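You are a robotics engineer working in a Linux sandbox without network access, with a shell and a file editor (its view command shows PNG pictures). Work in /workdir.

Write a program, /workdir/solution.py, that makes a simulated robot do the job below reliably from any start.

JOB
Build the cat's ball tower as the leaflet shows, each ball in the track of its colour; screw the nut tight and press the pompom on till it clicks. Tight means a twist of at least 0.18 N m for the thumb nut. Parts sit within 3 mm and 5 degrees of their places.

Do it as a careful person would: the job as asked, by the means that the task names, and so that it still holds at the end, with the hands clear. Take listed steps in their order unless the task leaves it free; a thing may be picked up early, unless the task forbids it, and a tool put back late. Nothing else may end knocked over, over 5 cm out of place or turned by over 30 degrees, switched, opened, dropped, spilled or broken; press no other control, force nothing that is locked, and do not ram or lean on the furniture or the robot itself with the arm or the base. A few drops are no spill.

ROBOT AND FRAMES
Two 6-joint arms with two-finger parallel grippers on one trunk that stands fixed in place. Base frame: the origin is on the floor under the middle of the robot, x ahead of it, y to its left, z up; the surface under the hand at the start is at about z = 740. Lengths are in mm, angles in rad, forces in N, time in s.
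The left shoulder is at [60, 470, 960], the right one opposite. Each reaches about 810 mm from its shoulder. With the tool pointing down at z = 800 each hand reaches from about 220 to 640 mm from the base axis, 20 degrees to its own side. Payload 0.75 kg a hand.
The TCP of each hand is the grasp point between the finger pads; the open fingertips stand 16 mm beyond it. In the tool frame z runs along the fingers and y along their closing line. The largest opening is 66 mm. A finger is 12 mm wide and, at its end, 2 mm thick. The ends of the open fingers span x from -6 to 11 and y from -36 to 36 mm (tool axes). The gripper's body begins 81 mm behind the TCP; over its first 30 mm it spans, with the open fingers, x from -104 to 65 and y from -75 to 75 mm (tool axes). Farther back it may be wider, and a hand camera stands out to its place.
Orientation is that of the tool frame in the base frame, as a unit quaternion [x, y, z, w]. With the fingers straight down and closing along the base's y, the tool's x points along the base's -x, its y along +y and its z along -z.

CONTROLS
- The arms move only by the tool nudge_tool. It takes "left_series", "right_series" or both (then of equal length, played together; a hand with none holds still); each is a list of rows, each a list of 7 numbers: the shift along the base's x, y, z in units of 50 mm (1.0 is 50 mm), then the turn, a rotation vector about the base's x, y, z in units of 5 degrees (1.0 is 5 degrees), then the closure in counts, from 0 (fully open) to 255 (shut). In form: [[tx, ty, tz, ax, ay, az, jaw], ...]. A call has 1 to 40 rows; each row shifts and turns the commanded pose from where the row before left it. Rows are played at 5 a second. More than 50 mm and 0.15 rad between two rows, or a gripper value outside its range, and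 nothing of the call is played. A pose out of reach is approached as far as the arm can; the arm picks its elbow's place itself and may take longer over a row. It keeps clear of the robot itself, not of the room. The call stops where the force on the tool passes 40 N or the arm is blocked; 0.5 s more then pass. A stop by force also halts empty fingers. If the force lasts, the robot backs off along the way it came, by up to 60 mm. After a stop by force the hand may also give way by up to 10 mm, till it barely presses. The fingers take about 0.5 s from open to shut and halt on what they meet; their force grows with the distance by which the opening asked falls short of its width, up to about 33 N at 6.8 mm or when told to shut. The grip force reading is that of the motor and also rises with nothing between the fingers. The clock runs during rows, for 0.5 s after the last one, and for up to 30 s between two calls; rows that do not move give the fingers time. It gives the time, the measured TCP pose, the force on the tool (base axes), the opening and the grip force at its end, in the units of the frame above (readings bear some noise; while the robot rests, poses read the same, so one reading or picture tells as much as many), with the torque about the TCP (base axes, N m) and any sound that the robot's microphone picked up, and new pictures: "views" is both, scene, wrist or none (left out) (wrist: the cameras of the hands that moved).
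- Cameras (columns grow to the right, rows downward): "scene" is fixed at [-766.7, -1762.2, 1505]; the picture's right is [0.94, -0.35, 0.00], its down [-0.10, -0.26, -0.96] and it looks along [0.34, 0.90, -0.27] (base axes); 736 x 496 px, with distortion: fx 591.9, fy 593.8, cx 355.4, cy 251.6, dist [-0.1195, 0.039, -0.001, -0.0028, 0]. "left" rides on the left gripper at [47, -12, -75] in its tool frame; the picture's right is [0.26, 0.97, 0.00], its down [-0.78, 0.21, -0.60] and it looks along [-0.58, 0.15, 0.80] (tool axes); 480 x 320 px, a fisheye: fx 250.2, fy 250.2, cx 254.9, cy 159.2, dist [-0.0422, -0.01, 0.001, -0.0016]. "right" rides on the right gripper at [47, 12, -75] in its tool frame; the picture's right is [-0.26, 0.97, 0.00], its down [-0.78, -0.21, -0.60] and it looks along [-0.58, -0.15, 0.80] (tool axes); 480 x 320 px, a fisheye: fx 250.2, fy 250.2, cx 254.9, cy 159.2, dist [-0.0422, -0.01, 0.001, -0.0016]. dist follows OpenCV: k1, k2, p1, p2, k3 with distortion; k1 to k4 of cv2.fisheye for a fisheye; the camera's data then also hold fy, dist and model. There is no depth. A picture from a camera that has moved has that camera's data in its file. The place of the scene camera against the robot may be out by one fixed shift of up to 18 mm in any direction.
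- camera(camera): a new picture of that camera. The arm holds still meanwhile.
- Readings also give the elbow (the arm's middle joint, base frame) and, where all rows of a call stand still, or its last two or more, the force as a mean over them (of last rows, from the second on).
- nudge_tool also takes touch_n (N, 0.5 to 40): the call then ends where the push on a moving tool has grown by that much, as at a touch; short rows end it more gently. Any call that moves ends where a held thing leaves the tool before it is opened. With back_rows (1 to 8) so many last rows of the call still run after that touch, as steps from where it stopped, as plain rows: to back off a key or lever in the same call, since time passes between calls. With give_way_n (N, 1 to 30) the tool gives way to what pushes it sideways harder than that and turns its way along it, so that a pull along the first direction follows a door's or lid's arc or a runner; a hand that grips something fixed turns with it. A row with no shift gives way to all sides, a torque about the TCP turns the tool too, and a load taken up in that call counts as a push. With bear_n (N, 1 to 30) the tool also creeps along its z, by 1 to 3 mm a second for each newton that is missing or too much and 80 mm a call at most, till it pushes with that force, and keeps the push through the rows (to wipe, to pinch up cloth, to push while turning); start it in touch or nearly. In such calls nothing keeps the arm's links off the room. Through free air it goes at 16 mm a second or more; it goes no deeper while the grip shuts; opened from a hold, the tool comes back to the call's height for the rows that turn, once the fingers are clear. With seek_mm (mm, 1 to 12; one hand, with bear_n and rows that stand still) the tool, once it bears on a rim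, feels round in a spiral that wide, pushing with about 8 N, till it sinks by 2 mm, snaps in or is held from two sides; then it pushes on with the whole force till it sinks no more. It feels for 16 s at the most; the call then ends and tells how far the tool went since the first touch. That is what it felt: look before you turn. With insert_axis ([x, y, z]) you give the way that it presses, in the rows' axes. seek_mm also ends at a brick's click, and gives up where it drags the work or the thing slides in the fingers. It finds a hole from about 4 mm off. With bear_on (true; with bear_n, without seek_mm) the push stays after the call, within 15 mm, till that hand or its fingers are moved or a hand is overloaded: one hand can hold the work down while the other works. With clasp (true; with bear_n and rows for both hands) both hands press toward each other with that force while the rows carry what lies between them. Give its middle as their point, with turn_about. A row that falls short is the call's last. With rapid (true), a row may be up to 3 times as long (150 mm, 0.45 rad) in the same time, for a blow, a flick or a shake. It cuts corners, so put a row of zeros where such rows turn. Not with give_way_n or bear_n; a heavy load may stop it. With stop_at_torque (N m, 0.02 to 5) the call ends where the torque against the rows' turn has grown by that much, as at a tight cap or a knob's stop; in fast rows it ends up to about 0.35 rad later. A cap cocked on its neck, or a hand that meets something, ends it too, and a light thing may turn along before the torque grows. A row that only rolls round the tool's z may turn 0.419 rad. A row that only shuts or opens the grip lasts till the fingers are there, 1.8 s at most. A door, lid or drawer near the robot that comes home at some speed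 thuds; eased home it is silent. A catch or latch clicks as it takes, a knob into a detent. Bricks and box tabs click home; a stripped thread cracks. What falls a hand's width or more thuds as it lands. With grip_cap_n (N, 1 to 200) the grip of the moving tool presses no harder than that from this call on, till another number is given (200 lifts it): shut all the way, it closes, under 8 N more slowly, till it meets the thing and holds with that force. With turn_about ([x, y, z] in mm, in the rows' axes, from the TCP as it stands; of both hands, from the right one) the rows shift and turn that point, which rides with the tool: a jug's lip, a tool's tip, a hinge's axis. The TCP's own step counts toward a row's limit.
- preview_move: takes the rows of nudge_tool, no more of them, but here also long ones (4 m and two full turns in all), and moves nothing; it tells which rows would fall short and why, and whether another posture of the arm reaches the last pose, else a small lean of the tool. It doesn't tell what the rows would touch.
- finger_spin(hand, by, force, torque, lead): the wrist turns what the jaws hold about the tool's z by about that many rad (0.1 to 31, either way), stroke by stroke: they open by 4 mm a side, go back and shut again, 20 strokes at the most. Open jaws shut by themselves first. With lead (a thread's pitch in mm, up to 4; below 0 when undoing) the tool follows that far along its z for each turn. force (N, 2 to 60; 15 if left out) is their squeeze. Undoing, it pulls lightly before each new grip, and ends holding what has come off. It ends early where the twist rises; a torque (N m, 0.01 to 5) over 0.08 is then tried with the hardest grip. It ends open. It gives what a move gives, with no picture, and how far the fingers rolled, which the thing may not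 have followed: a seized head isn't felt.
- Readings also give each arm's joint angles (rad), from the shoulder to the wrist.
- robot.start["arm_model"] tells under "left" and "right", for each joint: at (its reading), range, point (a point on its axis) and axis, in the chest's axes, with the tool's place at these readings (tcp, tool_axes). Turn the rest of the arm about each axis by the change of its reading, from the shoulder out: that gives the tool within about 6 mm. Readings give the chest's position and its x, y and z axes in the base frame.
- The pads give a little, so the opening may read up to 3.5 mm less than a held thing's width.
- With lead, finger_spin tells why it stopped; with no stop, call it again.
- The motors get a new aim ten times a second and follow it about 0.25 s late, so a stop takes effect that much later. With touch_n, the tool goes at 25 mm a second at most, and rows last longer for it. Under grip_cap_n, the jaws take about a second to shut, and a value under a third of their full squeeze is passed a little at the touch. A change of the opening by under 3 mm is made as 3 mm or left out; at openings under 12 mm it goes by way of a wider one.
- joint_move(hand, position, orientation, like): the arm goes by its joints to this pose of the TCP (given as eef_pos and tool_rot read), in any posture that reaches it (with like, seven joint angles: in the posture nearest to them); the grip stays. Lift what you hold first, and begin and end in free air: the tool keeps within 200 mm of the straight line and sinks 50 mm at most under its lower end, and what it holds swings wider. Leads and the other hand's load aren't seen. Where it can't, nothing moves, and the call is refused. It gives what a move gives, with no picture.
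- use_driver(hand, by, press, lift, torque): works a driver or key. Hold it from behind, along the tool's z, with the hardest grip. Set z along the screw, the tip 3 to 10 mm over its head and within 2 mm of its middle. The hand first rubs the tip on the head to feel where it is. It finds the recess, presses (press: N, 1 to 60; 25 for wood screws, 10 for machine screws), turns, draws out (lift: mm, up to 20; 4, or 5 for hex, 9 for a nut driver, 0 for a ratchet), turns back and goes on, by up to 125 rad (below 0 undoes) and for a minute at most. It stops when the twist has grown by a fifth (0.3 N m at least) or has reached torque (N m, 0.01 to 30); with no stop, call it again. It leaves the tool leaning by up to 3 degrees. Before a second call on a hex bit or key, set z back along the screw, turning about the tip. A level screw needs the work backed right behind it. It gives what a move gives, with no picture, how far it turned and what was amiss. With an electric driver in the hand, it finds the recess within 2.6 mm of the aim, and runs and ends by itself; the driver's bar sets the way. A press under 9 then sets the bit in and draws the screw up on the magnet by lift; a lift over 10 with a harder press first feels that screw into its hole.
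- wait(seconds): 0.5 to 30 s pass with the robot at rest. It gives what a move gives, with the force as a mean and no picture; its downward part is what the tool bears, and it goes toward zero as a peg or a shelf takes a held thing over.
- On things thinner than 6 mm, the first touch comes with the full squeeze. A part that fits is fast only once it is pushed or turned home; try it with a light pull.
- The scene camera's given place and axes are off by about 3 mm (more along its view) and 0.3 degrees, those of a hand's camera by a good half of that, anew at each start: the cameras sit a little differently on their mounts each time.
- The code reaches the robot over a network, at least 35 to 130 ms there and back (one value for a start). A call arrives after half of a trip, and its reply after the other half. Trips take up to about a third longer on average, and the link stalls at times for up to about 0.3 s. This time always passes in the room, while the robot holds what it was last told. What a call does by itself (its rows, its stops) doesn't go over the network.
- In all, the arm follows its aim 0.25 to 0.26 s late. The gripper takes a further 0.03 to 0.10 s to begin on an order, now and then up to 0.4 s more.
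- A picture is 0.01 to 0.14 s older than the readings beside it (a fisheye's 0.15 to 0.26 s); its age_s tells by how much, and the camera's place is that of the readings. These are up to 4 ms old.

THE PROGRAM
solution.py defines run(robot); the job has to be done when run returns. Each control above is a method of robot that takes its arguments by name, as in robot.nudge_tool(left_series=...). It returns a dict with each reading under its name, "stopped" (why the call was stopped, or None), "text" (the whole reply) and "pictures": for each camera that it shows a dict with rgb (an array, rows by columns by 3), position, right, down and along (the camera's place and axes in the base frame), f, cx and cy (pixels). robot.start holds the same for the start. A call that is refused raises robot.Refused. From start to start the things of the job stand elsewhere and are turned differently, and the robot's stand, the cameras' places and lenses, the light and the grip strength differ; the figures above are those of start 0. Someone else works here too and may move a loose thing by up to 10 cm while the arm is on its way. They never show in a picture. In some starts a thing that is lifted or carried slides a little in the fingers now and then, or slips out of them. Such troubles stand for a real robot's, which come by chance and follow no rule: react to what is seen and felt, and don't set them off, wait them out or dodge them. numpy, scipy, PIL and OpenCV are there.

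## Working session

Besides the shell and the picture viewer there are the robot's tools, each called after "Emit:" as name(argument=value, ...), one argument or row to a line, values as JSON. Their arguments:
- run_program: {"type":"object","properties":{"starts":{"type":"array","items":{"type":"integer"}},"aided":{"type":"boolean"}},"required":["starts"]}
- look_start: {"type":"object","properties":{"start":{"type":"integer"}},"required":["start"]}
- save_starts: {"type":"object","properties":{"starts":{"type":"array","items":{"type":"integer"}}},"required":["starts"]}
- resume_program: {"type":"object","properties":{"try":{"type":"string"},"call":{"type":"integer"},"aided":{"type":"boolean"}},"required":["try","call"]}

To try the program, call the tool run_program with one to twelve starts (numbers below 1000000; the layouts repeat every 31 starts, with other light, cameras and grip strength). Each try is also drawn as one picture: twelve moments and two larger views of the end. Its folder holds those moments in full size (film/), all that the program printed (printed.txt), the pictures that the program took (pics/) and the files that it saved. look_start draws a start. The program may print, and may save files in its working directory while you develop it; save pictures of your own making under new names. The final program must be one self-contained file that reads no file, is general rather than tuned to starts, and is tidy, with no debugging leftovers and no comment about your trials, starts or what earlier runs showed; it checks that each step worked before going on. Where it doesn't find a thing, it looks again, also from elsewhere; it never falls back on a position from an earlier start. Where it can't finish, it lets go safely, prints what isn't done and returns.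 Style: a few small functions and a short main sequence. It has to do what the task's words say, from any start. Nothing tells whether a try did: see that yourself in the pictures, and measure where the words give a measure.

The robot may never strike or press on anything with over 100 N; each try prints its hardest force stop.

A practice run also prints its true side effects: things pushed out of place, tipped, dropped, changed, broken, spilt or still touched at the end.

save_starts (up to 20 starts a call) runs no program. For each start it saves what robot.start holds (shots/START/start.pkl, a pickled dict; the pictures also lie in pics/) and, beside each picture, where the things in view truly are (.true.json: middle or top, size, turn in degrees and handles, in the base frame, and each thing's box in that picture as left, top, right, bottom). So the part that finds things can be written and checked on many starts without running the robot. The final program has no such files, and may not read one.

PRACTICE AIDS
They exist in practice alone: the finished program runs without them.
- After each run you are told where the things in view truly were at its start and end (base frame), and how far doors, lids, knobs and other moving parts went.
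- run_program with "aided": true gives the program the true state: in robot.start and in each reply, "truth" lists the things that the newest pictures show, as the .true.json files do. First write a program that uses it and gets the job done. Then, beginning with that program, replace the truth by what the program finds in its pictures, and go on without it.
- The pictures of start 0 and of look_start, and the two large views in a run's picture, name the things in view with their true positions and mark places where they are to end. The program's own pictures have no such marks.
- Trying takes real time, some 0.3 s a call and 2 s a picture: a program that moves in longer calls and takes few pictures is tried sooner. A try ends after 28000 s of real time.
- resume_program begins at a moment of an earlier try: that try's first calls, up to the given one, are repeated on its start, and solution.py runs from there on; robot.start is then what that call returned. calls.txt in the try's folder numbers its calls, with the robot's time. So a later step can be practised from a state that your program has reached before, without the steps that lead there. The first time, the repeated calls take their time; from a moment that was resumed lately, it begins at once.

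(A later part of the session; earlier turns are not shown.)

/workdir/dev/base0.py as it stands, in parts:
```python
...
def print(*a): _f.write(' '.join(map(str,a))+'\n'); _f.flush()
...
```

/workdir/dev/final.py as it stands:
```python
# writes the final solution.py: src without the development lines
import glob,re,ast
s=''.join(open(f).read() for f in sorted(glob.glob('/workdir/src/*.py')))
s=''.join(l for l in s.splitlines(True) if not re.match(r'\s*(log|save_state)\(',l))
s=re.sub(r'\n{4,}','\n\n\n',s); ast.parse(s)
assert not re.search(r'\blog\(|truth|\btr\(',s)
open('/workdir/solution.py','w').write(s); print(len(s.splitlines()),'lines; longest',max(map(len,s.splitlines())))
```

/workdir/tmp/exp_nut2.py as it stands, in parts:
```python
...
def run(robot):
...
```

```bash
cd /workdir; grep -v "sink\|cand\|  turn \|truth\|sight\|  tower" runs/040_start113/out.txt | cut -c1-200 | head -90; grep "  turn " runs/040_start113/out.txt | tail -3
```

```text
MISHAP test
parts [('nut', array([ 490., -261.,  740.])), ('cap', array([ 676., -383.,  740.])), ('pompom', array([ 728., -404.,  740.])), ('stand', array([ 359., -422.,  740.]))] 49158
suspect [ 483.32 -256.77  740.  ] (32.71991729736328, 16.56757354736328) 85.2363510131836
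roll 0.05546176234053016 right [(3, -6), (-4, 44)] [ 486.27 -254.7   740.  ]
  at grip [ 0.38 -1.87 -0.59] [-2.9 -1.2  0.9]
  closed 30.1
  carry 14 [42, 42] True
  put [-0.5  -1.48 -1.83] [-1.2 -0.8  1.1]
MISHAP the nut had fallen on its side
parts [('nut', array([ 477., -255.,  740.])), ('cap', array([ 677., -382.,  740.])), ('pompom', array([ 729., -404.,  740.])), ('stand', array([ 359., -422.,  740.]))] 50062
nut [(0.26, 'right'), (0.38, 'right')]
  at grip [1.07 0.88 0.44] [-0.5 -0.3  1.5]
  closed 30.7
  held nut swing 0.0 (0.00) [ 0.08 -0.3   0.07] 0.68 30.7 
  lip 0.81257075 0.1514294
  carry 5 [42, 42] True
  put [ 1.39 -0.11 -0.08] [-1.6 -1.   4. ]
roll 0.13481242785358172 right [(0, 44), (-16, -41)] [ 477.35 -254.65  740.  ]
  at grip [0.46 0.07 1.01] [-1.  -0.7  1.5]
  closed 30.6
  held nut swing 0.0 (0.00) [0.05 0.16 0.05] 0.58 30.6 
  carry 22 [42, 42, 42] True
  put [-1.64 -0.43  1.23] [1.4 0.6 6.4]
MISHAP the nut lay upside down
parts [('nut', array([ 484., -260.,  740.])), ('cap', array([ 676., -383.,  740.])), ('pompom', array([ 728., -404.,  740.])), ('stand', array([ 359., -422.,  740.]))] 45129
suspect [ 477.11 -258.76  740.  ] (32.34839630126953, 16.277225494384766) 74.05460357666016
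roll 0.06837328232662317 right [(-8, 44), (2, -6)] [ 477.3 -254.9  740. ]
  at grip [ 1.5  -2.94 -0.07] [-0.8 -1.   1.7]
  closed 30.7
  carry 14 [42, 42] True
  put [1.99 0.34 0.31] [-0.1 -1.4  5.2]
MISHAP the nut had fallen on its side
parts [('nut', array([ 486., -256.,  740.])), ('cap', array([ 676., -383.,  740.])), ('pompom', array([ 728., -404.,  740.])), ('stand', array([ 359., -422.,  740.]))] 47166
nut [(0.27, 'right'), (0.36, 'right')]
  at grip [-0.79 -0.57 -0.79] [ 0.2  1.1 -0.5]
  closed 30.1
  held nut swing 0.0 (0.00) [-0.17  0.35 -0.16] 0.6 30.1 
  lip 0.050080996 0.16839346
  carry 26 [42, 50, 90, 134, 170, 222, 226, 226, 246, 246] True
  held nut swing 0.0 (0.00) [-0.26  0.3  -0.25] 0.76 30.1 
  check_tower nut 0.95 0.5
  seat [ 0.29 -0.42 -0.05] [-3.5 -3.4  1.8]
screw right 50 35 580.9691224845217
screw right 24 22 582.0374810310313
LEFT 0
  turn 2148 12 [0.  0.7 0.3] [2.7 2.1 1.3] 0.24 0.13 30.1
  turn 2160 0 [0.5 0.5 0.5] [1.7 0.5 0.5] 0.28 0.19 30.1
  turn 2172 -12 [ 0.2 -0.   0.3] [-2.  -3.8 -0.5] 0.41 0.35 30.1
```

```bash
cd /workdir; rm -rf tmp/src_041; cp -r src tmp/src_041; python dev/final.py; python -m pyflakes solution.py 2>&1 | head; cp solution.py tmp/final_041.py
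```

```text
1541 lines; longest 120
python3.13: No module named pyflakes
```

Emit:
run_program(
  starts=[120,121,122,123,124,125,126,127,128,129,130,131],
  aided=false,
)

```text
start 120: the program ran to its end; ended at 1724 s after 836 calls; force stops 0; side effects: none; picture: runs/041_start120/film.png
truly, at the start (base frame, mm): tower base middle [538.0, -33.0, 850.0], turned -90.0 degrees; blue ball middle [352.0, -466.0, 756.0], turned 14.0 degrees; tower spacer middle [413.0, 347.0, 751.0], turned 47.0 degrees; green track middle [550.0, 262.0, 750.0], turned -90.0 degrees; green ball middle [698.0, -435.0, 756.0], turned -173.0 degrees; tower spacer middle [390.0, 6.0, 751.0], turned 148.0 degrees; yellow track middle [575.0, -308.0, 750.0], turned -90.0 degrees; yellow ball middle [376.0, -80.0, 756.0], turned -7.0 degrees; tower spacer middle [354.0, 251.0, 751.0], turned 172.0 degrees; orange track middle [400.0, -209.0, 750.0], turned -89.0 degrees; orange ball middle [436.0, -464.0, 756.0], turned 62.0 degrees; tower spacer middle [412.0, 267.0, 751.0], turned -69.0 degrees; tower roof middle [393.0, 130.0, 749.0], turned -93.0 degrees; thumb nut middle [508.0, -467.0, 747.0], turned -100.0 degrees; pompom teaser middle [604.0, -177.0, 752.0], turned 74.0 degrees; ball stand middle [408.0, -368.0, 744.0], turned -90.0 degrees
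truly, at the end (base frame, mm): tower base middle [530.0, 0.0, 850.0], turned -90.0 degrees; blue ball middle [452.0, -35.0, 766.0], turned 85.0 degrees; tower spacer middle [531.0, 0.0, 904.0], turned -68.0 degrees; green track middle [531.0, 0.0, 799.0], turned -130.0 degrees; green ball middle [464.0, -29.0, 808.0], turned -113.0 degrees; yellow track middle [531.0, 0.0, 841.0], turned -69.0 degrees; yellow ball middle [507.0, -55.0, 850.0], turned -16.0 degrees; orange track middle [531.0, 0.0, 883.0], turned -84.0 degrees; orange ball middle [485.0, -21.0, 892.0], turned 143.0 degrees; tower roof middle [530.0, -1.0, 924.0], turned -99.0 degrees; thumb nut middle [530.0, 0.0, 940.0], turned -49.0 degrees; pompom teaser middle [530.0, 0.0, 990.0], turned -120.0 degrees; dental chew box middle [400.0, -528.0, 756.0], turned -6.0 degrees; kitten food can middle [395.0, -618.0, 759.0], turned -90.0 degrees; ball stand middle [408.0, -368.0, 744.0], turned -90.0 degrees; puppy biscuit box middle [495.0, -563.0, 759.0], turned -86.0 degrees
The tower is built.

start 121: the program ran to its end; ended at 1479 s after 678 calls; force stops 0; side effects: none; picture: runs/041_start121/film.png
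truly, at the start (base frame, mm): tower base middle [438.0, -33.0, 850.0], turned -90.0 degrees; blue ball middle [606.0, -357.0, 756.0], turned -166.0 degrees; tower spacer middle [267.0, 340.0, 751.0], turned -119.0 degrees; green track middle [436.0, 274.0, 750.0], turned -90.0 degrees; green ball middle [282.0, -361.0, 760.0], turned 130.0 degrees; tower spacer middle [301.0, 261.0, 751.0], turned -38.0 degrees; yellow track middle [475.0, -308.0, 750.0], turned -90.0 degrees; yellow ball middle [271.0, -88.0, 756.0], turned -110.0 degrees; tower spacer middle [498.0, 125.0, 751.0], turned 124.0 degrees; orange track middle [306.0, -221.0, 750.0], turned -86.0 degrees; orange ball middle [237.0, -447.0, 756.0], turned -145.0 degrees; tower spacer middle [282.0, -26.0, 751.0], turned 37.0 degrees; tower roof middle [310.0, 127.0, 749.0], turned -90.0 degrees; thumb nut middle [448.0, -425.0, 747.0], turned -170.0 degrees; pompom teaser middle [594.0, -458.0, 752.0], turned -175.0 degrees; ball stand middle [296.0, -382.0, 744.0], turned -73.0 degrees
truly, at the end (base frame, mm): tower base middle [438.0, -32.0, 850.0], turned -96.0 degrees; blue ball middle [403.0, -111.0, 766.0], turned -128.0 degrees; green track middle [438.0, -32.0, 799.0], turned -122.0 degrees; green ball middle [408.0, -98.0, 808.0], turned 133.0 degrees; yellow track middle [437.0, -33.0, 841.0], turned -72.0 degrees; yellow ball middle [413.0, -88.0, 850.0], turned -137.0 degrees; orange track middle [438.0, -33.0, 883.0], turned -90.0 degrees; orange ball middle [392.0, -51.0, 892.0], turned -2.0 degrees; tower roof middle [438.0, -32.0, 924.0], turned -90.0 degrees; thumb nut middle [438.0, -32.0, 940.0], turned -165.0 degrees; pompom teaser middle [438.0, -32.0, 990.0], turned -95.0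 degrees; dental chew box middle [300.0, -528.0, 756.0], turned -6.0 degrees; puppy biscuit box middle [395.0, -563.0, 759.0], turned -86.0 degrees; address label middle [525.0, -553.0, 815.0], turned -90.0 degrees; ball stand middle [296.0, -382.0, 744.0], turned -73.0 degrees; kitten food can middle [295.0, -618.0, 759.0], turned -90.0 degrees
The tower is built.

start 122: the program ran to its end; ended at 1522 s after 712 calls; force stops 0; side effects: none; picture: runs/041_start122/film.png
truly, at the start (base frame, mm): tower base middle [488.0, -33.0, 850.0], turned -90.0 degrees; blue ball middle [560.0, -186.0, 756.0], turned 5.0 degrees; tower spacer middle [313.0, 338.0, 751.0], turned 111.0 degrees; green track middle [488.0, 272.0, 750.0], turned -88.0 degrees; green ball middle [282.0, -314.0, 756.0], turned -142.0 degrees; tower spacer middle [308.0, 245.0, 751.0], turned -175.0 degrees; yellow track middle [525.0, -308.0, 750.0], turned -90.0 degrees; yellow ball middle [372.0, -389.0, 760.0], turned -113.0 degrees; tower spacer middle [325.0, -38.0, 751.0], turned 69.0 degrees; orange track middle [372.0, -208.0, 750.0], turned -90.0 degrees; orange ball middle [392.0, -460.0, 756.0], turned -99.0 degrees; tower spacer middle [498.0, 131.0, 751.0], turned -43.0 degrees; tower roof middle [360.0, 127.0, 749.0], turned -90.0 degrees; thumb nut middle [486.0, -461.0, 747.0], turned -66.0 degrees; pompom teaser middle [696.0, -422.0, 752.0], turned -3.0 degrees; ball stand middle [363.0, -353.0, 744.0], turned -88.0 degrees
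truly, at the end (base frame, mm): tower base middle [487.0, -31.0, 850.0], turned -95.0 degrees; blue ball middle [450.0, -106.0, 766.0], turned 13.0 degrees; green track middle [487.0, -30.0, 799.0], turned -125.0 degrees; green ball middle [456.0, -96.0, 808.0], turned 147.0 degrees; yellow track middle [487.0, -30.0, 841.0], turned -72.0 degrees; yellow ball middle [432.0, -60.0, 850.0], turned -91.0 degrees; tower spacer middle [487.0, -30.0, 904.0], turned 44.0 degrees; orange track middle [487.0, -31.0, 883.0], turned -90.0 degrees; orange ball middle [445.0, -56.0, 892.0], turned -25.0 degrees; tower roof middle [487.0, -30.0, 924.0], turned -97.0 degrees; thumb nut middle [487.0, -31.0, 940.0], turned -21.0 degrees; pompom teaser middle [487.0, -31.0, 990.0], turned -97.0 degrees; dental chew box middle [350.0, -528.0, 756.0], turned -6.0 degrees; kitten food can middle [345.0, -618.0, 759.0], turned -90.0 degrees; puppy biscuit box middle [445.0, -563.0, 759.0], turned -86.0 degrees; ball stand middle [363.0, -353.0, 744.0], turned -88.0 degrees
The tower is built.

start 123: the program ran to its end; ended at 1677 s after 740 calls; force stops 0; side effects: none; picture: runs/041_start123/film.png
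truly, at the start (base frame, mm): tower base middle [488.0, -32.0, 850.0], turned -90.0 degrees; blue ball middle [424.0, -469.0, 756.0], turned -179.0 degrees; tower spacer middle [329.0, 341.0, 751.0], turned 149.0 degrees; green track middle [500.0, 262.0, 750.0], turned -90.0 degrees; green ball middle [339.0, -287.0, 756.0], turned 177.0 degrees; tower spacer middle [316.0, 256.0, 751.0], turned -65.0 degrees; yellow track middle [525.0, -307.0, 750.0], turned -90.0 degrees; yellow ball middle [573.0, -451.0, 756.0], turned 143.0 degrees; tower spacer middle [480.0, 129.0, 751.0], turned -104.0 degrees; orange track middle [372.0, -207.0, 750.0], turned -90.0 degrees; orange ball middle [333.0, -452.0, 756.0], turned 95.0 degrees; tower spacer middle [572.0, 123.0, 751.0], turned -77.0 degrees; tower roof middle [344.0, 134.0, 749.0], turned -92.0 degrees; thumb nut middle [491.0, -445.0, 747.0], turned -134.0 degrees; pompom teaser middle [723.0, -340.0, 752.0], turned -160.0 degrees; ball stand middle [358.0, -368.0, 744.0], turned -90.0 degrees
truly, at the end (base frame, mm): tower base middle [483.0, -33.0, 850.0], turned -88.0 degrees; blue ball middle [408.0, -72.0, 766.0], turned -92.0 degrees; green track middle [484.0, -33.0, 799.0], turned -114.0 degrees; green ball middle [458.0, -102.0, 808.0], turned -174.0 degrees; tower spacer middle [483.0, -33.0, 904.0], turned -73.0 degrees; yellow track middle [484.0, -33.0, 841.0], turned -68.0 degrees; yellow ball middle [431.0, -61.0, 850.0], turned -143.0 degrees; orange track middle [483.0, -33.0, 883.0], turned -83.0 degrees; orange ball middle [442.0, -58.0, 892.0], turned -163.0 degrees; tower roof middle [484.0, -33.0, 924.0], turned -90.0 degrees; thumb nut middle [483.0, -33.0, 940.0], turned -104.0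 degrees; pompom teaser middle [483.0, -33.0, 990.0], turned -109.0 degrees; dental chew box middle [350.0, -528.0, 756.0], turned -6.0 degrees; ball stand middle [358.0, -368.0, 744.0], turned -90.0 degrees; kitten food can middle [345.0, -618.0, 759.0], turned -90.0 degrees; puppy biscuit box middle [445.0, -562.0, 759.0], turned -86.0 degrees
Mishap: the spacer is no longer where it was.
The tower is built.

start 124: the program ran to its end; ended at 1613 s after 753 calls; force stops 0; side effects: none; picture: runs/041_start124/film.png
truly, at the start (base frame, mm): tower base middle [488.0, -33.0, 850.0], turned -90.0 degrees; blue ball middle [284.0, -341.0, 756.0], turned -133.0 degrees; tower spacer middle [303.0, 296.0, 751.0], turned 165.0 degrees; green track middle [471.0, 283.0, 750.0], turned -86.0 degrees; green ball middle [311.0, -457.0, 756.0], turned 84.0 degrees; tower spacer middle [319.0, 227.0, 751.0], turned 16.0 degrees; yellow track middle [525.0, -308.0, 750.0], turned -90.0 degrees; yellow ball middle [649.0, -373.0, 756.0], turned -5.0 degrees; tower spacer middle [493.0, 122.0, 751.0], turned -73.0 degrees; orange track middle [372.0, -207.0, 750.0], turned -90.0 degrees; orange ball middle [380.0, -293.0, 756.0], turned -79.0 degrees; tower spacer middle [573.0, 120.0, 751.0], turned -97.0 degrees; tower roof middle [360.0, 127.0, 749.0], turned -90.0 degrees; thumb nut middle [398.0, -461.0, 747.0], turned 161.0 degrees; pompom teaser middle [616.0, -447.0, 752.0], turned -23.0 degrees; ball stand middle [358.0, -368.0, 744.0], turned -90.0 degrees
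truly, at the end (base frame, mm): tower base middle [488.0, -30.0, 850.0], turned -91.0 degrees; blue ball middle [459.0, -111.0, 766.0], turned 128.0 degrees; green track middle [489.0, -30.0, 799.0], turned -108.0 degrees; green ball middle [422.0, -56.0, 808.0], turned 164.0 degrees; yellow track middle [488.0, -31.0, 841.0], turned -68.0 degrees; yellow ball middle [463.0, -88.0, 850.0], turned 27.0 degrees; orange track middle [488.0, -31.0, 883.0], turned -86.0 degrees; orange ball middle [467.0, -76.0, 892.0], turned -84.0 degrees; tower roof middle [489.0, -31.0, 924.0], turned -87.0 degrees; thumb nut middle [488.0, -30.0, 940.0], turned -168.0 degrees; pompom teaser middle [488.0, -30.0, 990.0], turned -143.0 degrees; dental chew box middle [350.0, -528.0, 756.0], turned -6.0 degrees; kitten food can middle [345.0, -618.0, 759.0], turned -90.0 degrees; ball stand middle [358.0, -368.0, 744.0], turned -90.0 degrees; puppy biscuit box middle [445.0, -563.0, 759.0], turned -86.0 degrees; address label middle [575.0, -553.0, 815.0], turned -90.0 degrees
The tower is built.

start 125: the program ran to its end; ended at 2465 s after 1016 calls; force stops 0; side effects: none; picture: runs/041_start125/film.png
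truly, at the start (base frame, mm): tower base middle [488.0, -33.0, 850.0], turned -90.0 degrees; blue ball middle [487.0, -185.0, 756.0], turned 74.0 degrees; tower spacer middle [367.0, 288.0, 751.0], turned 171.0 degrees; green track middle [500.0, 262.0, 750.0], turned -90.0 degrees; green ball middle [476.0, -437.0, 756.0], turned 14.0 degrees; tower spacer middle [337.0, -23.0, 751.0], turned 167.0 degrees; yellow track middle [525.0, -308.0, 750.0], turned -90.0 degrees; yellow ball middle [427.0, -460.0, 756.0], turned 145.0 degrees; tower spacer middle [315.0, 355.0, 751.0], turned -124.0 degrees; orange track middle [372.0, -208.0, 750.0], turned -90.0 degrees; orange ball middle [393.0, -457.0, 756.0], turned -139.0 degrees; tower spacer middle [467.0, 127.0, 751.0], turned -47.0 degrees; tower roof middle [350.0, 137.0, 749.0], turned -91.0 degrees; thumb nut middle [574.0, -459.0, 747.0], turned -82.0 degrees; pompom teaser middle [668.0, -316.0, 752.0], turned 49.0 degrees; ball stand middle [338.0, -357.0, 744.0], turned -90.0 degrees
truly, at the end (base frame, mm): tower base middle [485.0, -32.0, 850.0], turned -91.0 degrees; green track middle [485.0, -32.0, 799.0], turned -123.0 degrees; tower spacer middle [485.0, -32.0, 904.0], turned 151.0 degrees; yellow track middle [485.0, -32.0, 841.0], turned -99.0 degrees; yellow ball middle [443.0, 10.0, 850.0], turned -179.0 degrees; orange track middle [486.0, -32.0, 883.0], turned -86.0 degrees; orange ball middle [443.0, -54.0, 892.0], turned -52.0 degrees; tower roof middle [486.0, -32.0, 924.0], turned -91.0 degrees; thumb nut middle [485.0, -32.0, 940.0], turned -68.0 degrees; pompom teaser middle [485.0, -32.0, 990.0], turned -98.0 degrees; dental chew box middle [350.0, -528.0, 756.0], turned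 -6.0 degrees; kitten food can middle [345.0, -618.0, 759.0], turned -90.0 degrees; puppy biscuit box middle [445.0, -563.0, 759.0], turned -86.0 degrees; ball stand middle [338.0, -357.0, 744.0], turned -90.0 degrees; address label middle [575.0, -553.0, 815.0], turned -90.0 degrees; label feeder middle [601.0, -553.0, 777.0], turned -90.0 degrees
Mishap: the spacer is no longer where it was.
Mishap: the left arm was stopped.
Mishap: the spacer did not go over the post.
Mishap: the left arm was stopped.
The tower is built.

start 126: the program ran to its end; ended at 1464 s after 668 calls; force stops 0; side effects: none; picture: runs/041_start126/film.png
truly, at the start (base frame, mm): tower base middle [488.0, -33.0, 850.0], turned -90.0 degrees; blue ball middle [632.0, -458.0, 756.0], turned -180.0 degrees; tower spacer middle [330.0, 19.0, 751.0], turned 151.0 degrees; green track middle [477.0, 283.0, 750.0], turned -87.0 degrees; green ball middle [313.0, -46.0, 756.0], turned 168.0 degrees; tower spacer middle [335.0, 284.0, 751.0], turned -91.0 degrees; yellow track middle [525.0, -308.0, 750.0], turned -90.0 degrees; yellow ball middle [363.0, -458.0, 756.0], turned -105.0 degrees; tower spacer middle [490.0, 144.0, 751.0], turned -88.0 degrees; orange track middle [362.0, -211.0, 750.0], turned -92.0 degrees; orange ball middle [418.0, -278.0, 756.0], turned -81.0 degrees; tower spacer middle [544.0, 121.0, 751.0], turned -86.0 degrees; tower roof middle [360.0, 127.0, 749.0], turned -90.0 degrees; thumb nut middle [453.0, -438.0, 747.0], turned -146.0 degrees; pompom teaser middle [277.0, -449.0, 752.0], turned 101.0 degrees; ball stand middle [358.0, -368.0, 744.0], turned -90.0 degrees
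truly, at the end (base frame, mm): tower base middle [488.0, -34.0, 850.0], turned -90.0 degrees; blue ball middle [410.0, -68.0, 766.0], turned -105.0 degrees; tower spacer middle [488.0, -33.0, 904.0], turned 77.0 degrees; green track middle [487.0, -33.0, 799.0], turned -106.0 degrees; green ball middle [460.0, -102.0, 808.0], turned 151.0 degrees; yellow track middle [487.0, -33.0, 841.0], turned -70.0 degrees; yellow ball middle [432.0, -61.0, 850.0], turned -23.0 degrees; orange track middle [488.0, -33.0, 883.0], turned -94.0 degrees; orange ball middle [469.0, -79.0, 892.0], turned -83.0 degrees; tower roof middle [488.0, -33.0, 924.0], turned -109.0 degrees; thumb nut middle [488.0, -34.0, 940.0], turned -138.0 degrees; pompom teaser middle [488.0, -34.0, 990.0], turned -120.0 degrees; dental chew box middle [350.0, -528.0, 756.0], turned -6.0 degrees; puppy biscuit box middle [445.0, -563.0, 759.0], turned -86.0 degrees; ball stand middle [358.0, -368.0, 744.0], turned -90.0 degrees; kitten food can middle [345.0, -618.0, 759.0], turned -90.0 degrees
The tower is built.

start 127: the program ran to its end; ended at 1680 s after 782 calls; force stops 0; side effects: none; picture: runs/041_start127/film.png
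truly, at the start (base frame, mm): tower base middle [488.0, -83.0, 850.0], turned -90.0 degrees; blue ball middle [671.0, -505.0, 756.0], turned -118.0 degrees; tower spacer middle [334.0, 189.0, 751.0], turned -115.0 degrees; green track middle [490.0, 226.0, 750.0], turned -85.0 degrees; green ball middle [330.0, -426.0, 760.0], turned 31.0 degrees; tower spacer middle [347.0, 302.0, 751.0], turned 82.0 degrees; yellow track middle [525.0, -358.0, 750.0], turned -90.0 degrees; yellow ball middle [592.0, -493.0, 756.0], turned -61.0 degrees; tower spacer middle [517.0, 69.0, 751.0], turned 52.0 degrees; orange track middle [363.0, -270.0, 750.0], turned -91.0 degrees; orange ball middle [300.0, -510.0, 756.0], turned -164.0 degrees; tower spacer middle [580.0, 71.0, 751.0], turned -168.0 degrees; tower roof middle [360.0, 77.0, 749.0], turned -90.0 degrees; thumb nut middle [511.0, -241.0, 747.0], turned -170.0 degrees; pompom teaser middle [502.0, -525.0, 752.0], turned 174.0 degrees; ball stand middle [358.0, -418.0, 744.0], turned -90.0 degrees
truly, at the end (base frame, mm): tower base middle [449.0, -53.0, 850.0], turned -100.0 degrees; blue ball middle [369.0, -76.0, 766.0], turned -55.0 degrees; green track middle [450.0, -52.0, 799.0], turned -111.0 degrees; green ball middle [417.0, -116.0, 808.0], turned 53.0 degrees; yellow track middle [450.0, -53.0, 841.0], turned -69.0 degrees; yellow ball middle [389.0, -61.0, 850.0], turned -15.0 degrees; orange track middle [450.0, -52.0, 883.0], turned -76.0 degrees; orange ball middle [403.0, -36.0, 892.0], turned 54.0 degrees; tower roof middle [450.0, -52.0, 924.0], turned -94.0 degrees; thumb nut middle [449.0, -53.0, 940.0], turned 175.0 degrees; pompom teaser middle [449.0, -53.0, 990.0], turned -109.0 degrees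; dental chew box middle [350.0, -578.0, 756.0], turned -6.0 degrees; ball stand middle [358.0, -418.0, 744.0], turned -90.0 degrees; puppy biscuit box middle [445.0, -613.0, 759.0], turned -86.0 degrees; kitten food can middle [345.0, -668.0, 759.0], turned -90.0 degrees; address label middle [575.0, -603.0, 815.0], turned -90.0 degrees
The tower is built.

start 128: the program ran to its end; ended at 1463 s after 681 calls; force stops 0; side effects: none; picture: runs/041_start128/film.png
truly, at the start (base frame, mm): tower base middle [488.0, -32.0, 850.0], turned -90.0 degrees; blue ball middle [398.0, -465.0, 756.0], turned 17.0 degrees; tower spacer middle [321.0, 231.0, 751.0], turned -13.0 degrees; green track middle [476.0, 277.0, 750.0], turned -96.0 degrees; green ball middle [292.0, -362.0, 760.0], turned 166.0 degrees; tower spacer middle [343.0, -98.0, 751.0], turned 165.0 degrees; yellow track middle [525.0, -307.0, 750.0], turned -90.0 degrees; yellow ball middle [306.0, -466.0, 756.0], turned 121.0 degrees; tower spacer middle [324.0, 313.0, 751.0], turned 54.0 degrees; orange track middle [372.0, -208.0, 750.0], turned -90.0 degrees; orange ball middle [366.0, -331.0, 764.0], turned 111.0 degrees; tower spacer middle [511.0, 128.0, 751.0], turned 55.0 degrees; tower roof middle [360.0, 127.0, 749.0], turned -90.0 degrees; thumb nut middle [469.0, -457.0, 747.0], turned 10.0 degrees; pompom teaser middle [580.0, -433.0, 752.0], turned 67.0 degrees; ball stand middle [339.0, -370.0, 744.0], turned -87.0 degrees
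truly, at the end (base frame, mm): tower base middle [488.0, -35.0, 850.0], turned -97.0 degrees; blue ball middle [408.0, -61.0, 766.0], turned 85.0 degrees; green track middle [488.0, -34.0, 799.0], turned -139.0 degrees; green ball middle [451.0, -98.0, 808.0], turned 153.0 degrees; yellow track middle [488.0, -34.0, 841.0], turned -71.0 degrees; yellow ball middle [430.0, -55.0, 850.0], turned -165.0 degrees; orange track middle [487.0, -34.0, 883.0], turned -92.0 degrees; orange ball middle [442.0, -54.0, 892.0], turned 157.0 degrees; tower roof middle [488.0, -34.0, 924.0], turned -92.0 degrees; thumb nut middle [488.0, -35.0, 940.0], turned 38.0 degrees; pompom teaser middle [488.0, -35.0, 990.0], turned -108.0 degrees; dental chew box middle [350.0, -528.0, 756.0], turned -6.0 degrees; ball stand middle [339.0, -371.0, 744.0], turned -87.0 degrees; kitten food can middle [345.0, -618.0, 759.0], turned -90.0 degrees; puppy biscuit box middle [445.0, -562.0, 759.0], turned -86.0 degrees; address label middle [575.0, -553.0, 815.0], turned -90.0 degrees
The tower is built.

start 129: the program ran to its end; ended at 2702 s after 1090 calls; force stops 0; side effects: none; picture: runs/041_start129/film.png
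truly, at the start (base frame, mm): tower base middle [538.0, -82.0, 850.0], turned -90.0 degrees; blue ball middle [325.0, -367.0, 756.0], turned -140.0 degrees; tower spacer middle [381.0, 221.0, 751.0], turned 40.0 degrees; green track middle [553.0, 201.0, 750.0], turned -177.0 degrees; green ball middle [377.0, -386.0, 762.0], turned -90.0 degrees; tower spacer middle [382.0, 283.0, 751.0], turned 14.0 degrees; yellow track middle [575.0, -357.0, 750.0], turned -90.0 degrees; yellow ball middle [369.0, -123.0, 756.0], turned -92.0 degrees; tower spacer middle [501.0, 70.0, 751.0], turned -94.0 degrees; orange track middle [422.0, -258.0, 750.0], turned -90.0 degrees; orange ball middle [518.0, -488.0, 756.0], turned 79.0 degrees; tower spacer middle [605.0, 59.0, 751.0], turned -84.0 degrees; tower roof middle [379.0, 97.0, 749.0], turned -177.0 degrees; thumb nut middle [366.0, -514.0, 747.0], turned -117.0 degrees; pompom teaser middle [697.0, -379.0, 752.0], turned 37.0 degrees; ball stand middle [408.0, -417.0, 744.0], turned -90.0 degrees
truly, at the end (base frame, mm): tower base middle [478.0, -38.0, 850.0], turned -96.0 degrees; blue ball middle [399.0, -67.0, 766.0], turned -87.0 degrees; green track middle [478.0, -38.0, 799.0], turned 155.0 degrees; green ball middle [445.0, -104.0, 808.0], turned -84.0 degrees; yellow track middle [478.0, -38.0, 841.0], turned -73.0 degrees; yellow ball middle [421.0, -61.0, 850.0], turned -102.0 degrees; orange track middle [478.0, -37.0, 883.0], turned -83.0 degrees; orange ball middle [433.0, -60.0, 892.0], turned 128.0 degrees; tower spacer middle [478.0, -38.0, 904.0], turned -92.0 degrees; tower roof middle [478.0, -38.0, 924.0], turned 173.0 degrees; thumb nut middle [478.0, -38.0, 940.0], turned -59.0 degrees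; pompom teaser middle [478.0, -38.0, 990.0], turned -110.0 degrees; dental chew box middle [400.0, -578.0, 756.0], turned -6.0 degrees; ball stand middle [407.0, -418.0, 744.0], turned -90.0 degrees; kitten food can middle [395.0, -668.0, 759.0], turned -90.0 degrees; puppy biscuit box middle [495.0, -612.0, 759.0], turned -86.0 degrees
Mishap: the spacer is no longer where it was.
Mishap: the left arm was stopped.
Mishap: the right arm was stopped.
Mishap: the right arm was stopped.
Mishap: the nut had fallen on its side.
The tower is built.

start 130: the program ran to its end; ended at 1567 s after 695 calls; force stops 0; side effects: none; picture: runs/041_start130/film.png
truly, at the start (base frame, mm): tower base middle [488.0, -83.0, 850.0], turned -90.0 degrees; blue ball middle [535.0, -479.0, 756.0], turned 29.0 degrees; tower spacer middle [294.0, 249.0, 751.0], turned -132.0 degrees; green track middle [498.0, 238.0, 750.0], turned -92.0 degrees; green ball middle [281.0, -378.0, 756.0], turned 38.0 degrees; tower spacer middle [360.0, 217.0, 751.0], turned 60.0 degrees; yellow track middle [525.0, -358.0, 750.0], turned -90.0 degrees; yellow ball middle [477.0, -243.0, 756.0], turned -174.0 degrees; tower spacer middle [319.0, 311.0, 751.0], turned 24.0 degrees; orange track middle [372.0, -258.0, 750.0], turned -90.0 degrees; orange ball middle [358.0, -511.0, 756.0], turned 66.0 degrees; tower spacer middle [471.0, 69.0, 751.0], turned 56.0 degrees; tower roof middle [360.0, 77.0, 749.0], turned -90.0 degrees; thumb nut middle [698.0, -438.0, 747.0], turned 168.0 degrees; pompom teaser middle [689.0, -357.0, 752.0], turned -51.0 degrees; ball stand middle [358.0, -418.0, 744.0], turned -90.0 degrees
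truly, at the end (base frame, mm): tower base middle [433.0, -84.0, 850.0], turned -91.0 degrees; blue ball middle [353.0, -114.0, 766.0], turned 99.0 degrees; green track middle [433.0, -84.0, 799.0], turned -117.0 degrees; green ball middle [402.0, -150.0, 808.0], turned -29.0 degrees; yellow track middle [433.0, -84.0, 841.0], turned -71.0 degrees; yellow ball middle [377.0, -106.0, 850.0], turned -130.0 degrees; orange track middle [433.0, -84.0, 883.0], turned -82.0 degrees; orange ball middle [387.0, -104.0, 892.0], turned 147.0 degrees; tower roof middle [433.0, -84.0, 924.0], turned -107.0 degrees; thumb nut middle [433.0, -84.0, 940.0], turned -158.0 degrees; pompom teaser middle [433.0, -84.0, 990.0], turned -122.0 degrees; dental chew box middle [350.0, -578.0, 756.0], turned -6.0 degrees; ball stand middle [358.0, -418.0, 744.0], turned -90.0 degrees; puppy biscuit box middle [445.0, -613.0, 759.0], turned -86.0 degrees; kitten food can middle [345.0, -668.0, 759.0], turned -90.0 degrees; address label middle [575.0, -603.0, 815.0], turned -90.0 degrees
The tower is built.

start 131: the program ran to its end; ended at 1767 s after 833 calls; force stops 0; side effects: none; picture: runs/041_start131/film.png
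truly, at the start (base frame, mm): tower base middle [538.0, -33.0, 850.0], turned -90.0 degrees; blue ball middle [712.0, -398.0, 756.0], turned -57.0 degrees; tower spacer middle [403.0, 332.0, 751.0], turned -86.0 degrees; green track middle [550.0, 262.0, 750.0], turned -90.0 degrees; green ball middle [516.0, -440.0, 756.0], turned 85.0 degrees; tower spacer middle [395.0, 253.0, 751.0], turned -135.0 degrees; yellow track middle [575.0, -308.0, 750.0], turned -90.0 degrees; yellow ball middle [382.0, -332.0, 762.0], turned 177.0 degrees; tower spacer middle [376.0, -99.0, 751.0], turned 87.0 degrees; orange track middle [408.0, -219.0, 750.0], turned -87.0 degrees; orange ball middle [426.0, -430.0, 756.0], turned 137.0 degrees; tower spacer middle [622.0, 120.0, 751.0], turned -98.0 degrees; tower roof middle [410.0, 127.0, 749.0], turned -90.0 degrees; thumb nut middle [368.0, -459.0, 747.0], turned -2.0 degrees; pompom teaser middle [575.0, -449.0, 752.0], turned -109.0 degrees; ball stand middle [411.0, -365.0, 744.0], turned -94.0 degrees
truly, at the end (base frame, mm): tower base middle [516.0, -10.0, 850.0], turned -91.0 degrees; blue ball middle [436.0, -39.0, 766.0], turned -16.0 degrees; green track middle [517.0, -10.0, 799.0], turned -118.0 degrees; green ball middle [448.0, -36.0, 808.0], turned 144.0 degrees; yellow track middle [517.0, -9.0, 841.0], turned -85.0 degrees; yellow ball middle [490.0, -65.0, 850.0], turned 170.0 degrees; orange track middle [517.0, -9.0, 883.0], turned -77.0 degrees; orange ball middle [471.0, -31.0, 892.0], turned -132.0 degrees; tower spacer middle [517.0, -10.0, 904.0], turned -118.0 degrees; tower roof middle [517.0, -9.0, 924.0], turned -96.0 degrees; thumb nut middle [516.0, -10.0, 940.0], turned 22.0 degrees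; pompom teaser middle [516.0, -10.0, 990.0], turned -97.0 degrees; dental chew box middle [400.0, -528.0, 756.0], turned -6.0 degrees; ball stand middle [410.0, -365.0, 744.0], turned -94.0 degrees; kitten food can middle [395.0, -618.0, 759.0], turned -90.0 degrees; puppy biscuit box middle [495.0, -563.0, 759.0], turned -86.0 degrees
The tower is built.
```

```bash
cd /workdir; cmp solution.py tmp/final_041.py && echo same; cat dev/twist.sh; bash dev/twist.sh 041; ls runs/041_start125 runs/041_start125/film; for s in 120 121 122 123 124 125 126 127 128 129 130 131; do echo "$s $(grep -c snap runs/041_start$s/calls.txt) left=$(grep -ci 'left the\|leaves the\|slip' runs/041_start$s/calls.txt) thud=$(grep -ci thud runs/041_start$s/calls.txt)"; done; head -5 runs/041_start125/calls.txt | cut -c1-250
```

```text
same
for f in /workdir/runs/$1_start*/out.txt; do echo "$(basename $(dirname $f)) $(grep screw $f | tail -1 | awk '{print $3,$4}') | $(grep '  turn ' $f | tail -1 | awk '{print $2}') $(grep '  turn ' $f | awk '{print $(NF-1)}' | tail -12 | tr '\n' ' ')"; done
  |  
runs/041_start125:
calls.txt
film
film.png
pics
printed.txt
solution.py

runs/041_start125/film:
00_0s.png
01_65s.png
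02_128s.png
03_222s.png
04_364s.png
05_573s.png
06_888s.png
07_1165s.png
08_1442s.png
09_1690s.png
10_2085s.png
11_2465s.png
120 0 left=0 thud=0
121 0 left=0 thud=0
122 0 left=0 thud=0
123 0 left=0 thud=0
124 0 left=0 thud=0
125 0 left=0 thud=0
126 0 left=0 thud=0
127 0 left=0 thud=0
128 0 left=0 thud=0
129 0 left=0 thud=0
130 0 left=0 thud=0
131 0 left=0 thud=0
1 0.8 s joint_move
2 7.9 s nudge_tool
3 8.7 s joint_move
4 15.2 s nudge_tool
5 22.9 s nudge_toolbasename: extra operand ‘/workdir/runs/041_start122’
Try 'basename --help' for more information.
grep: /workdir/runs/041_start*/out.txt: No such file or directory
grep: /workdir/runs/041_start*/out.txt: No such file or directory
grep: /workdir/runs/041_start*/out.txt: No such file or directory
```

View /workdir/runs/041_start125/film.png

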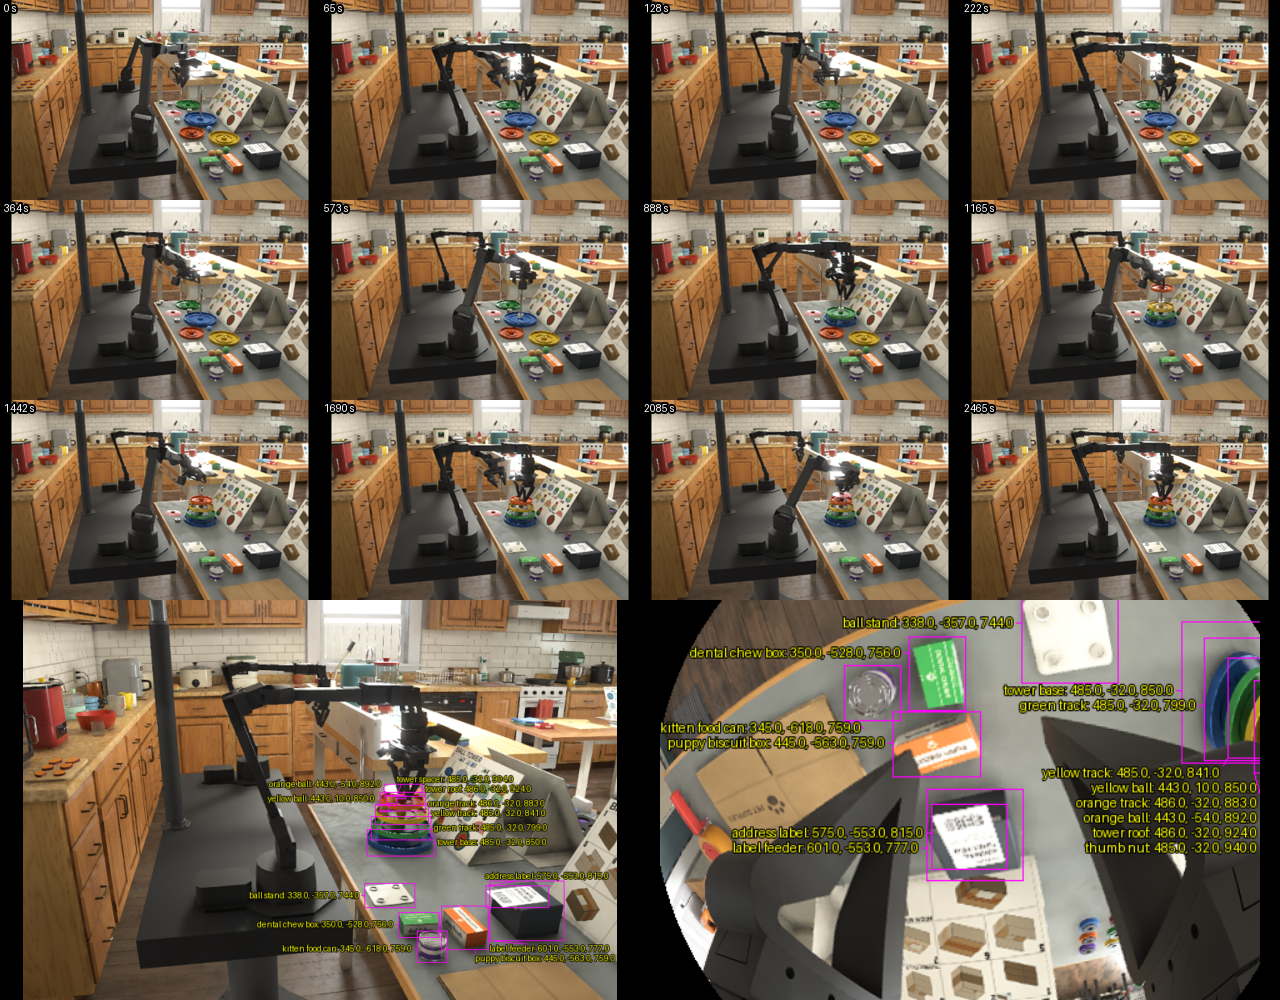

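```bash
cd /workdir; ls runs/041_start125/pics | wc -l; ls runs/041_start125/pics | grep png | tail -60 | tr '\n' ' '; grep -v "s nudge_tool$\|s joint_move$" runs/041_start125/calls.txt | head; cat runs/041_start125/printed.txt; cat dev/mont.py
```

```text
462
620_right.png 622_right.png 624_right.png 627_right.png 629_right.png 632_right.png 636_right.png 638_right.png 640_right.png 641_right.png 653_right.png 655_right.png 658_right.png 666_right.png 668_right.png 670_right.png 675_right.png 679_left.png 681_left.png 684_left.png 689_left.png 691_left.png 701_right.png 704_right.png 707_left.png 709_left.png 711_left.png 713_left.png 715_left.png 720_left.png 722_left.png 724_left.png 726_left.png 729_right.png 731_right.png 733_right.png 735_right.png 737_right.png 740_right.png 742_right.png 744_right.png 746_right.png 751_left.png 753_left.png 756_left.png 760_left.png 762_left.png 764_left.png 767_left.png 782_left.png 786_right.png 788_right.png 791_right.png 798_right.png 800_right.png 801_right.png 804_right.png 805_right.png 817_right.png 820_right.png Mishap: the spacer is no longer where it was.
Mishap: the left arm was stopped.
Mishap: the spacer did not go over the post.
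Mishap: the left arm was stopped.
The tower is built.
import sys,cv2,numpy as np,glob,os
# mont.py out scale cols files...
out,sc,cols=sys.argv[1],float(sys.argv[2]),int(sys.argv[3]); ims=[]
for f in sys.argv[4:]:
    a=cv2.imread(f)
    if 'scene' not in f and 'film' not in f and not os.environ.get('RAW'): a=a[::-1,::-1]
    a=cv2.resize(np.ascontiguousarray(a),(int(480*sc),int(320*sc)),interpolation=cv2.INTER_CUBIC if a.shape[1]<480*sc else cv2.INTER_AREA)
    cv2.putText(a,os.path.basename(f)[:-4],(3,14),0,0.5,(0,255,255),1); ims.append(a)
while len(ims)%cols: ims.append(ims[0]*0)
cv2.imwrite(out,np.vstack([np.hstack(ims[i:i+cols]) for i in range(0,len(ims),cols)]))
```

```bash
cd /workdir; P=runs/041_start125/pics; ls $P | grep png | tail -12 | tr '\n' ' '; python dev/mont.py tmp/m.png 1.0 3 $P/701_right.png $P/704_right.png $P/707_left.png $P/713_left.png $P/715_left.png $P/724_left.png $P/733_right.png $P/735_right.png $P/740_right.png $P/751_left.png $P/782_left.png $P/786_right.png
```

```text
767_left.png 782_left.png 786_right.png 788_right.png 791_right.png 798_right.png 800_right.png 801_right.png 804_right.png 805_right.png 817_right.png 820_right.png 
```

View /workdir/tmp/m.png

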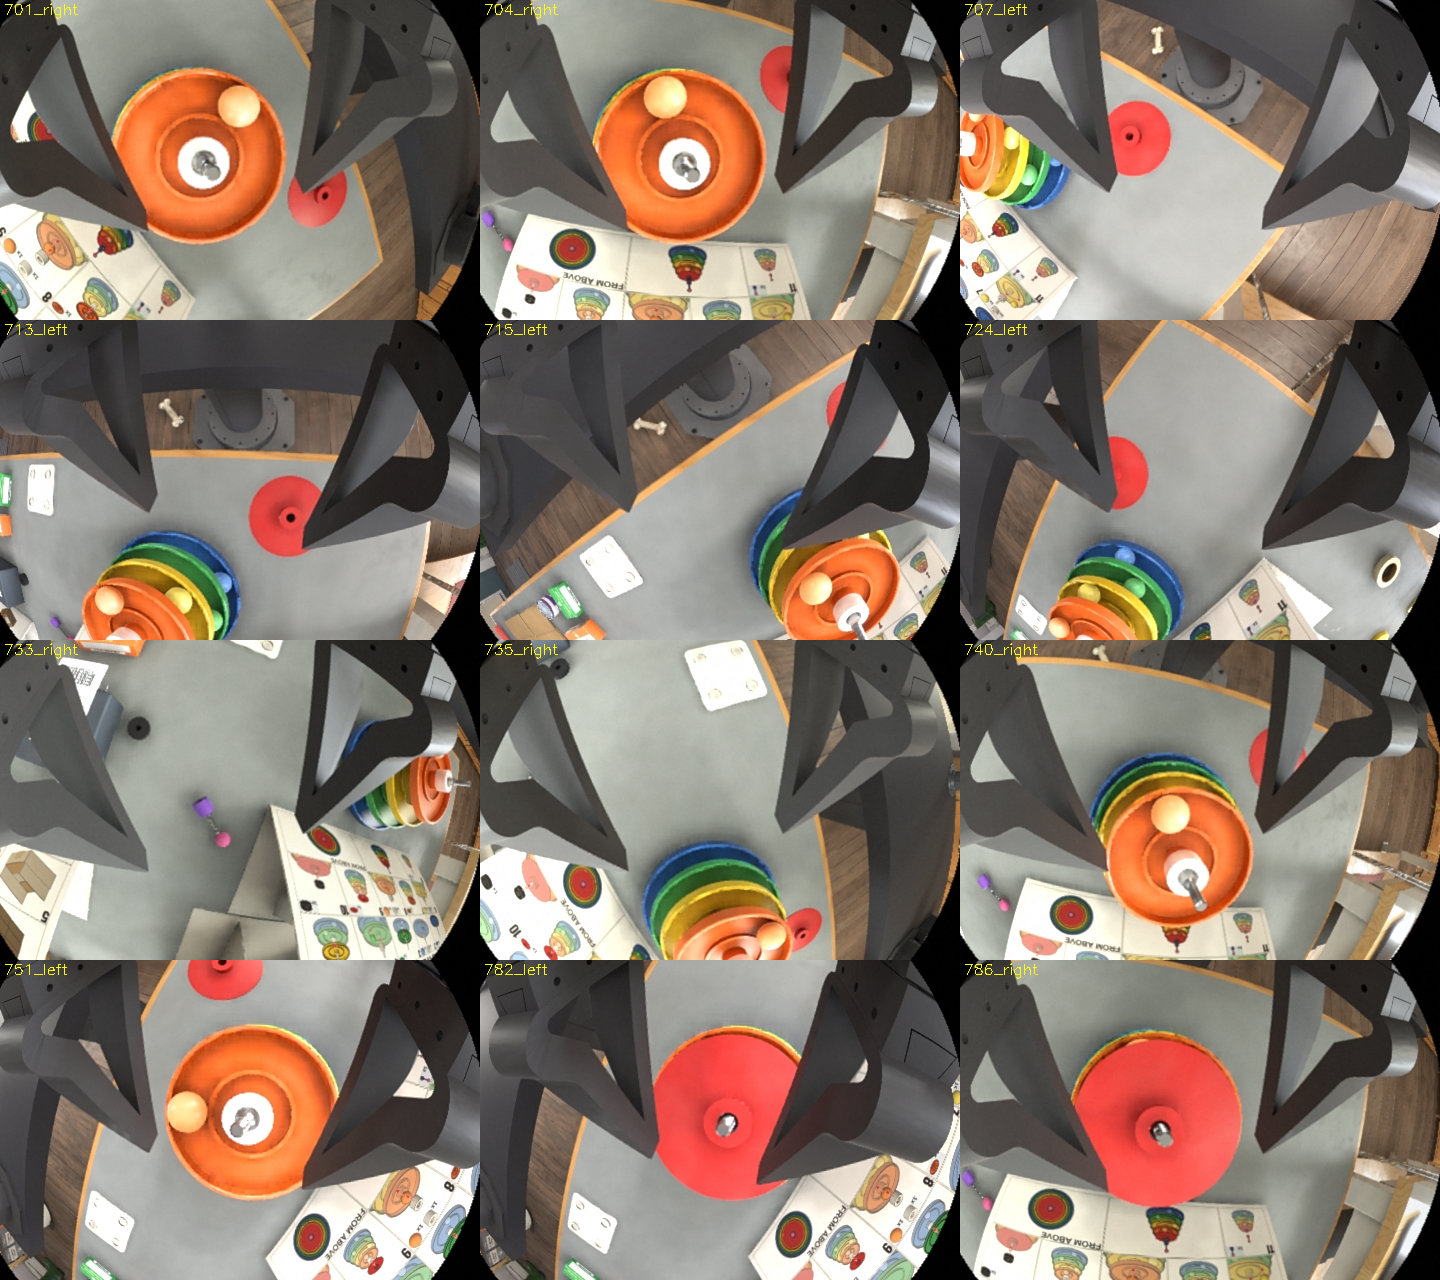

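```bash
cd /workdir; for s in 123 125 129; do echo "$s: $(grep joint_move runs/041_start$s/calls.txt | awk '{printf "%s(%ds) ",$1,$2}')"; done
python - <<'E'
import glob,os,subprocess
for s in (125,129):
    L=[int(l.split()[0]) for l in open(f'runs/041_start{s}/calls.txt') if 'joint_move' in l]
    ev=[a for a,b in zip(L[2:],L[1:]) if a-b>8][:-1]
    pics=sorted(glob.glob(f'runs/041_start{s}/pics/*t.png'),key=lambda f:int(os.path.basename(f).split('_')[0]))
    n=lambda f:int(os.path.basename(f).split('_')[0])
    fs=[]
    for e in ev:
        fs+=[f for f in pics if n(f)<e][-2:]+[f for f in pics if n(f)>e][:1]+[f for f in pics if n(f)>e][(2 if s==125 else 3):][:1]
    print(s,ev)
    subprocess.run(['python','dev/mont.py',f'tmp/m{s}.png','0.75','4',*fs])
E
```

```text
123: 1(0s) 3(8s) 59(210s) 62(218s) 736(1667s) 739(1675s) 
125: 1(0s) 3(8s) 59(214s) 62(223s) 184(554s) 187(563s) 519(1291s) 522(1302s) 638(1610s) 641(1618s) 1012(2454s) 1015(2462s) 
129: 1(0s) 3(9s) 56(196s) 60(208s) 132(432s) 135(442s) 399(1025s) 402(1033s) 689(1687s) 692(1696s) 763(1923s) 766(1933s) 1086(2691s) 1089(2699s) 
125 [59, 184, 519, 638]
129 [56, 132, 399, 689, 763]
```

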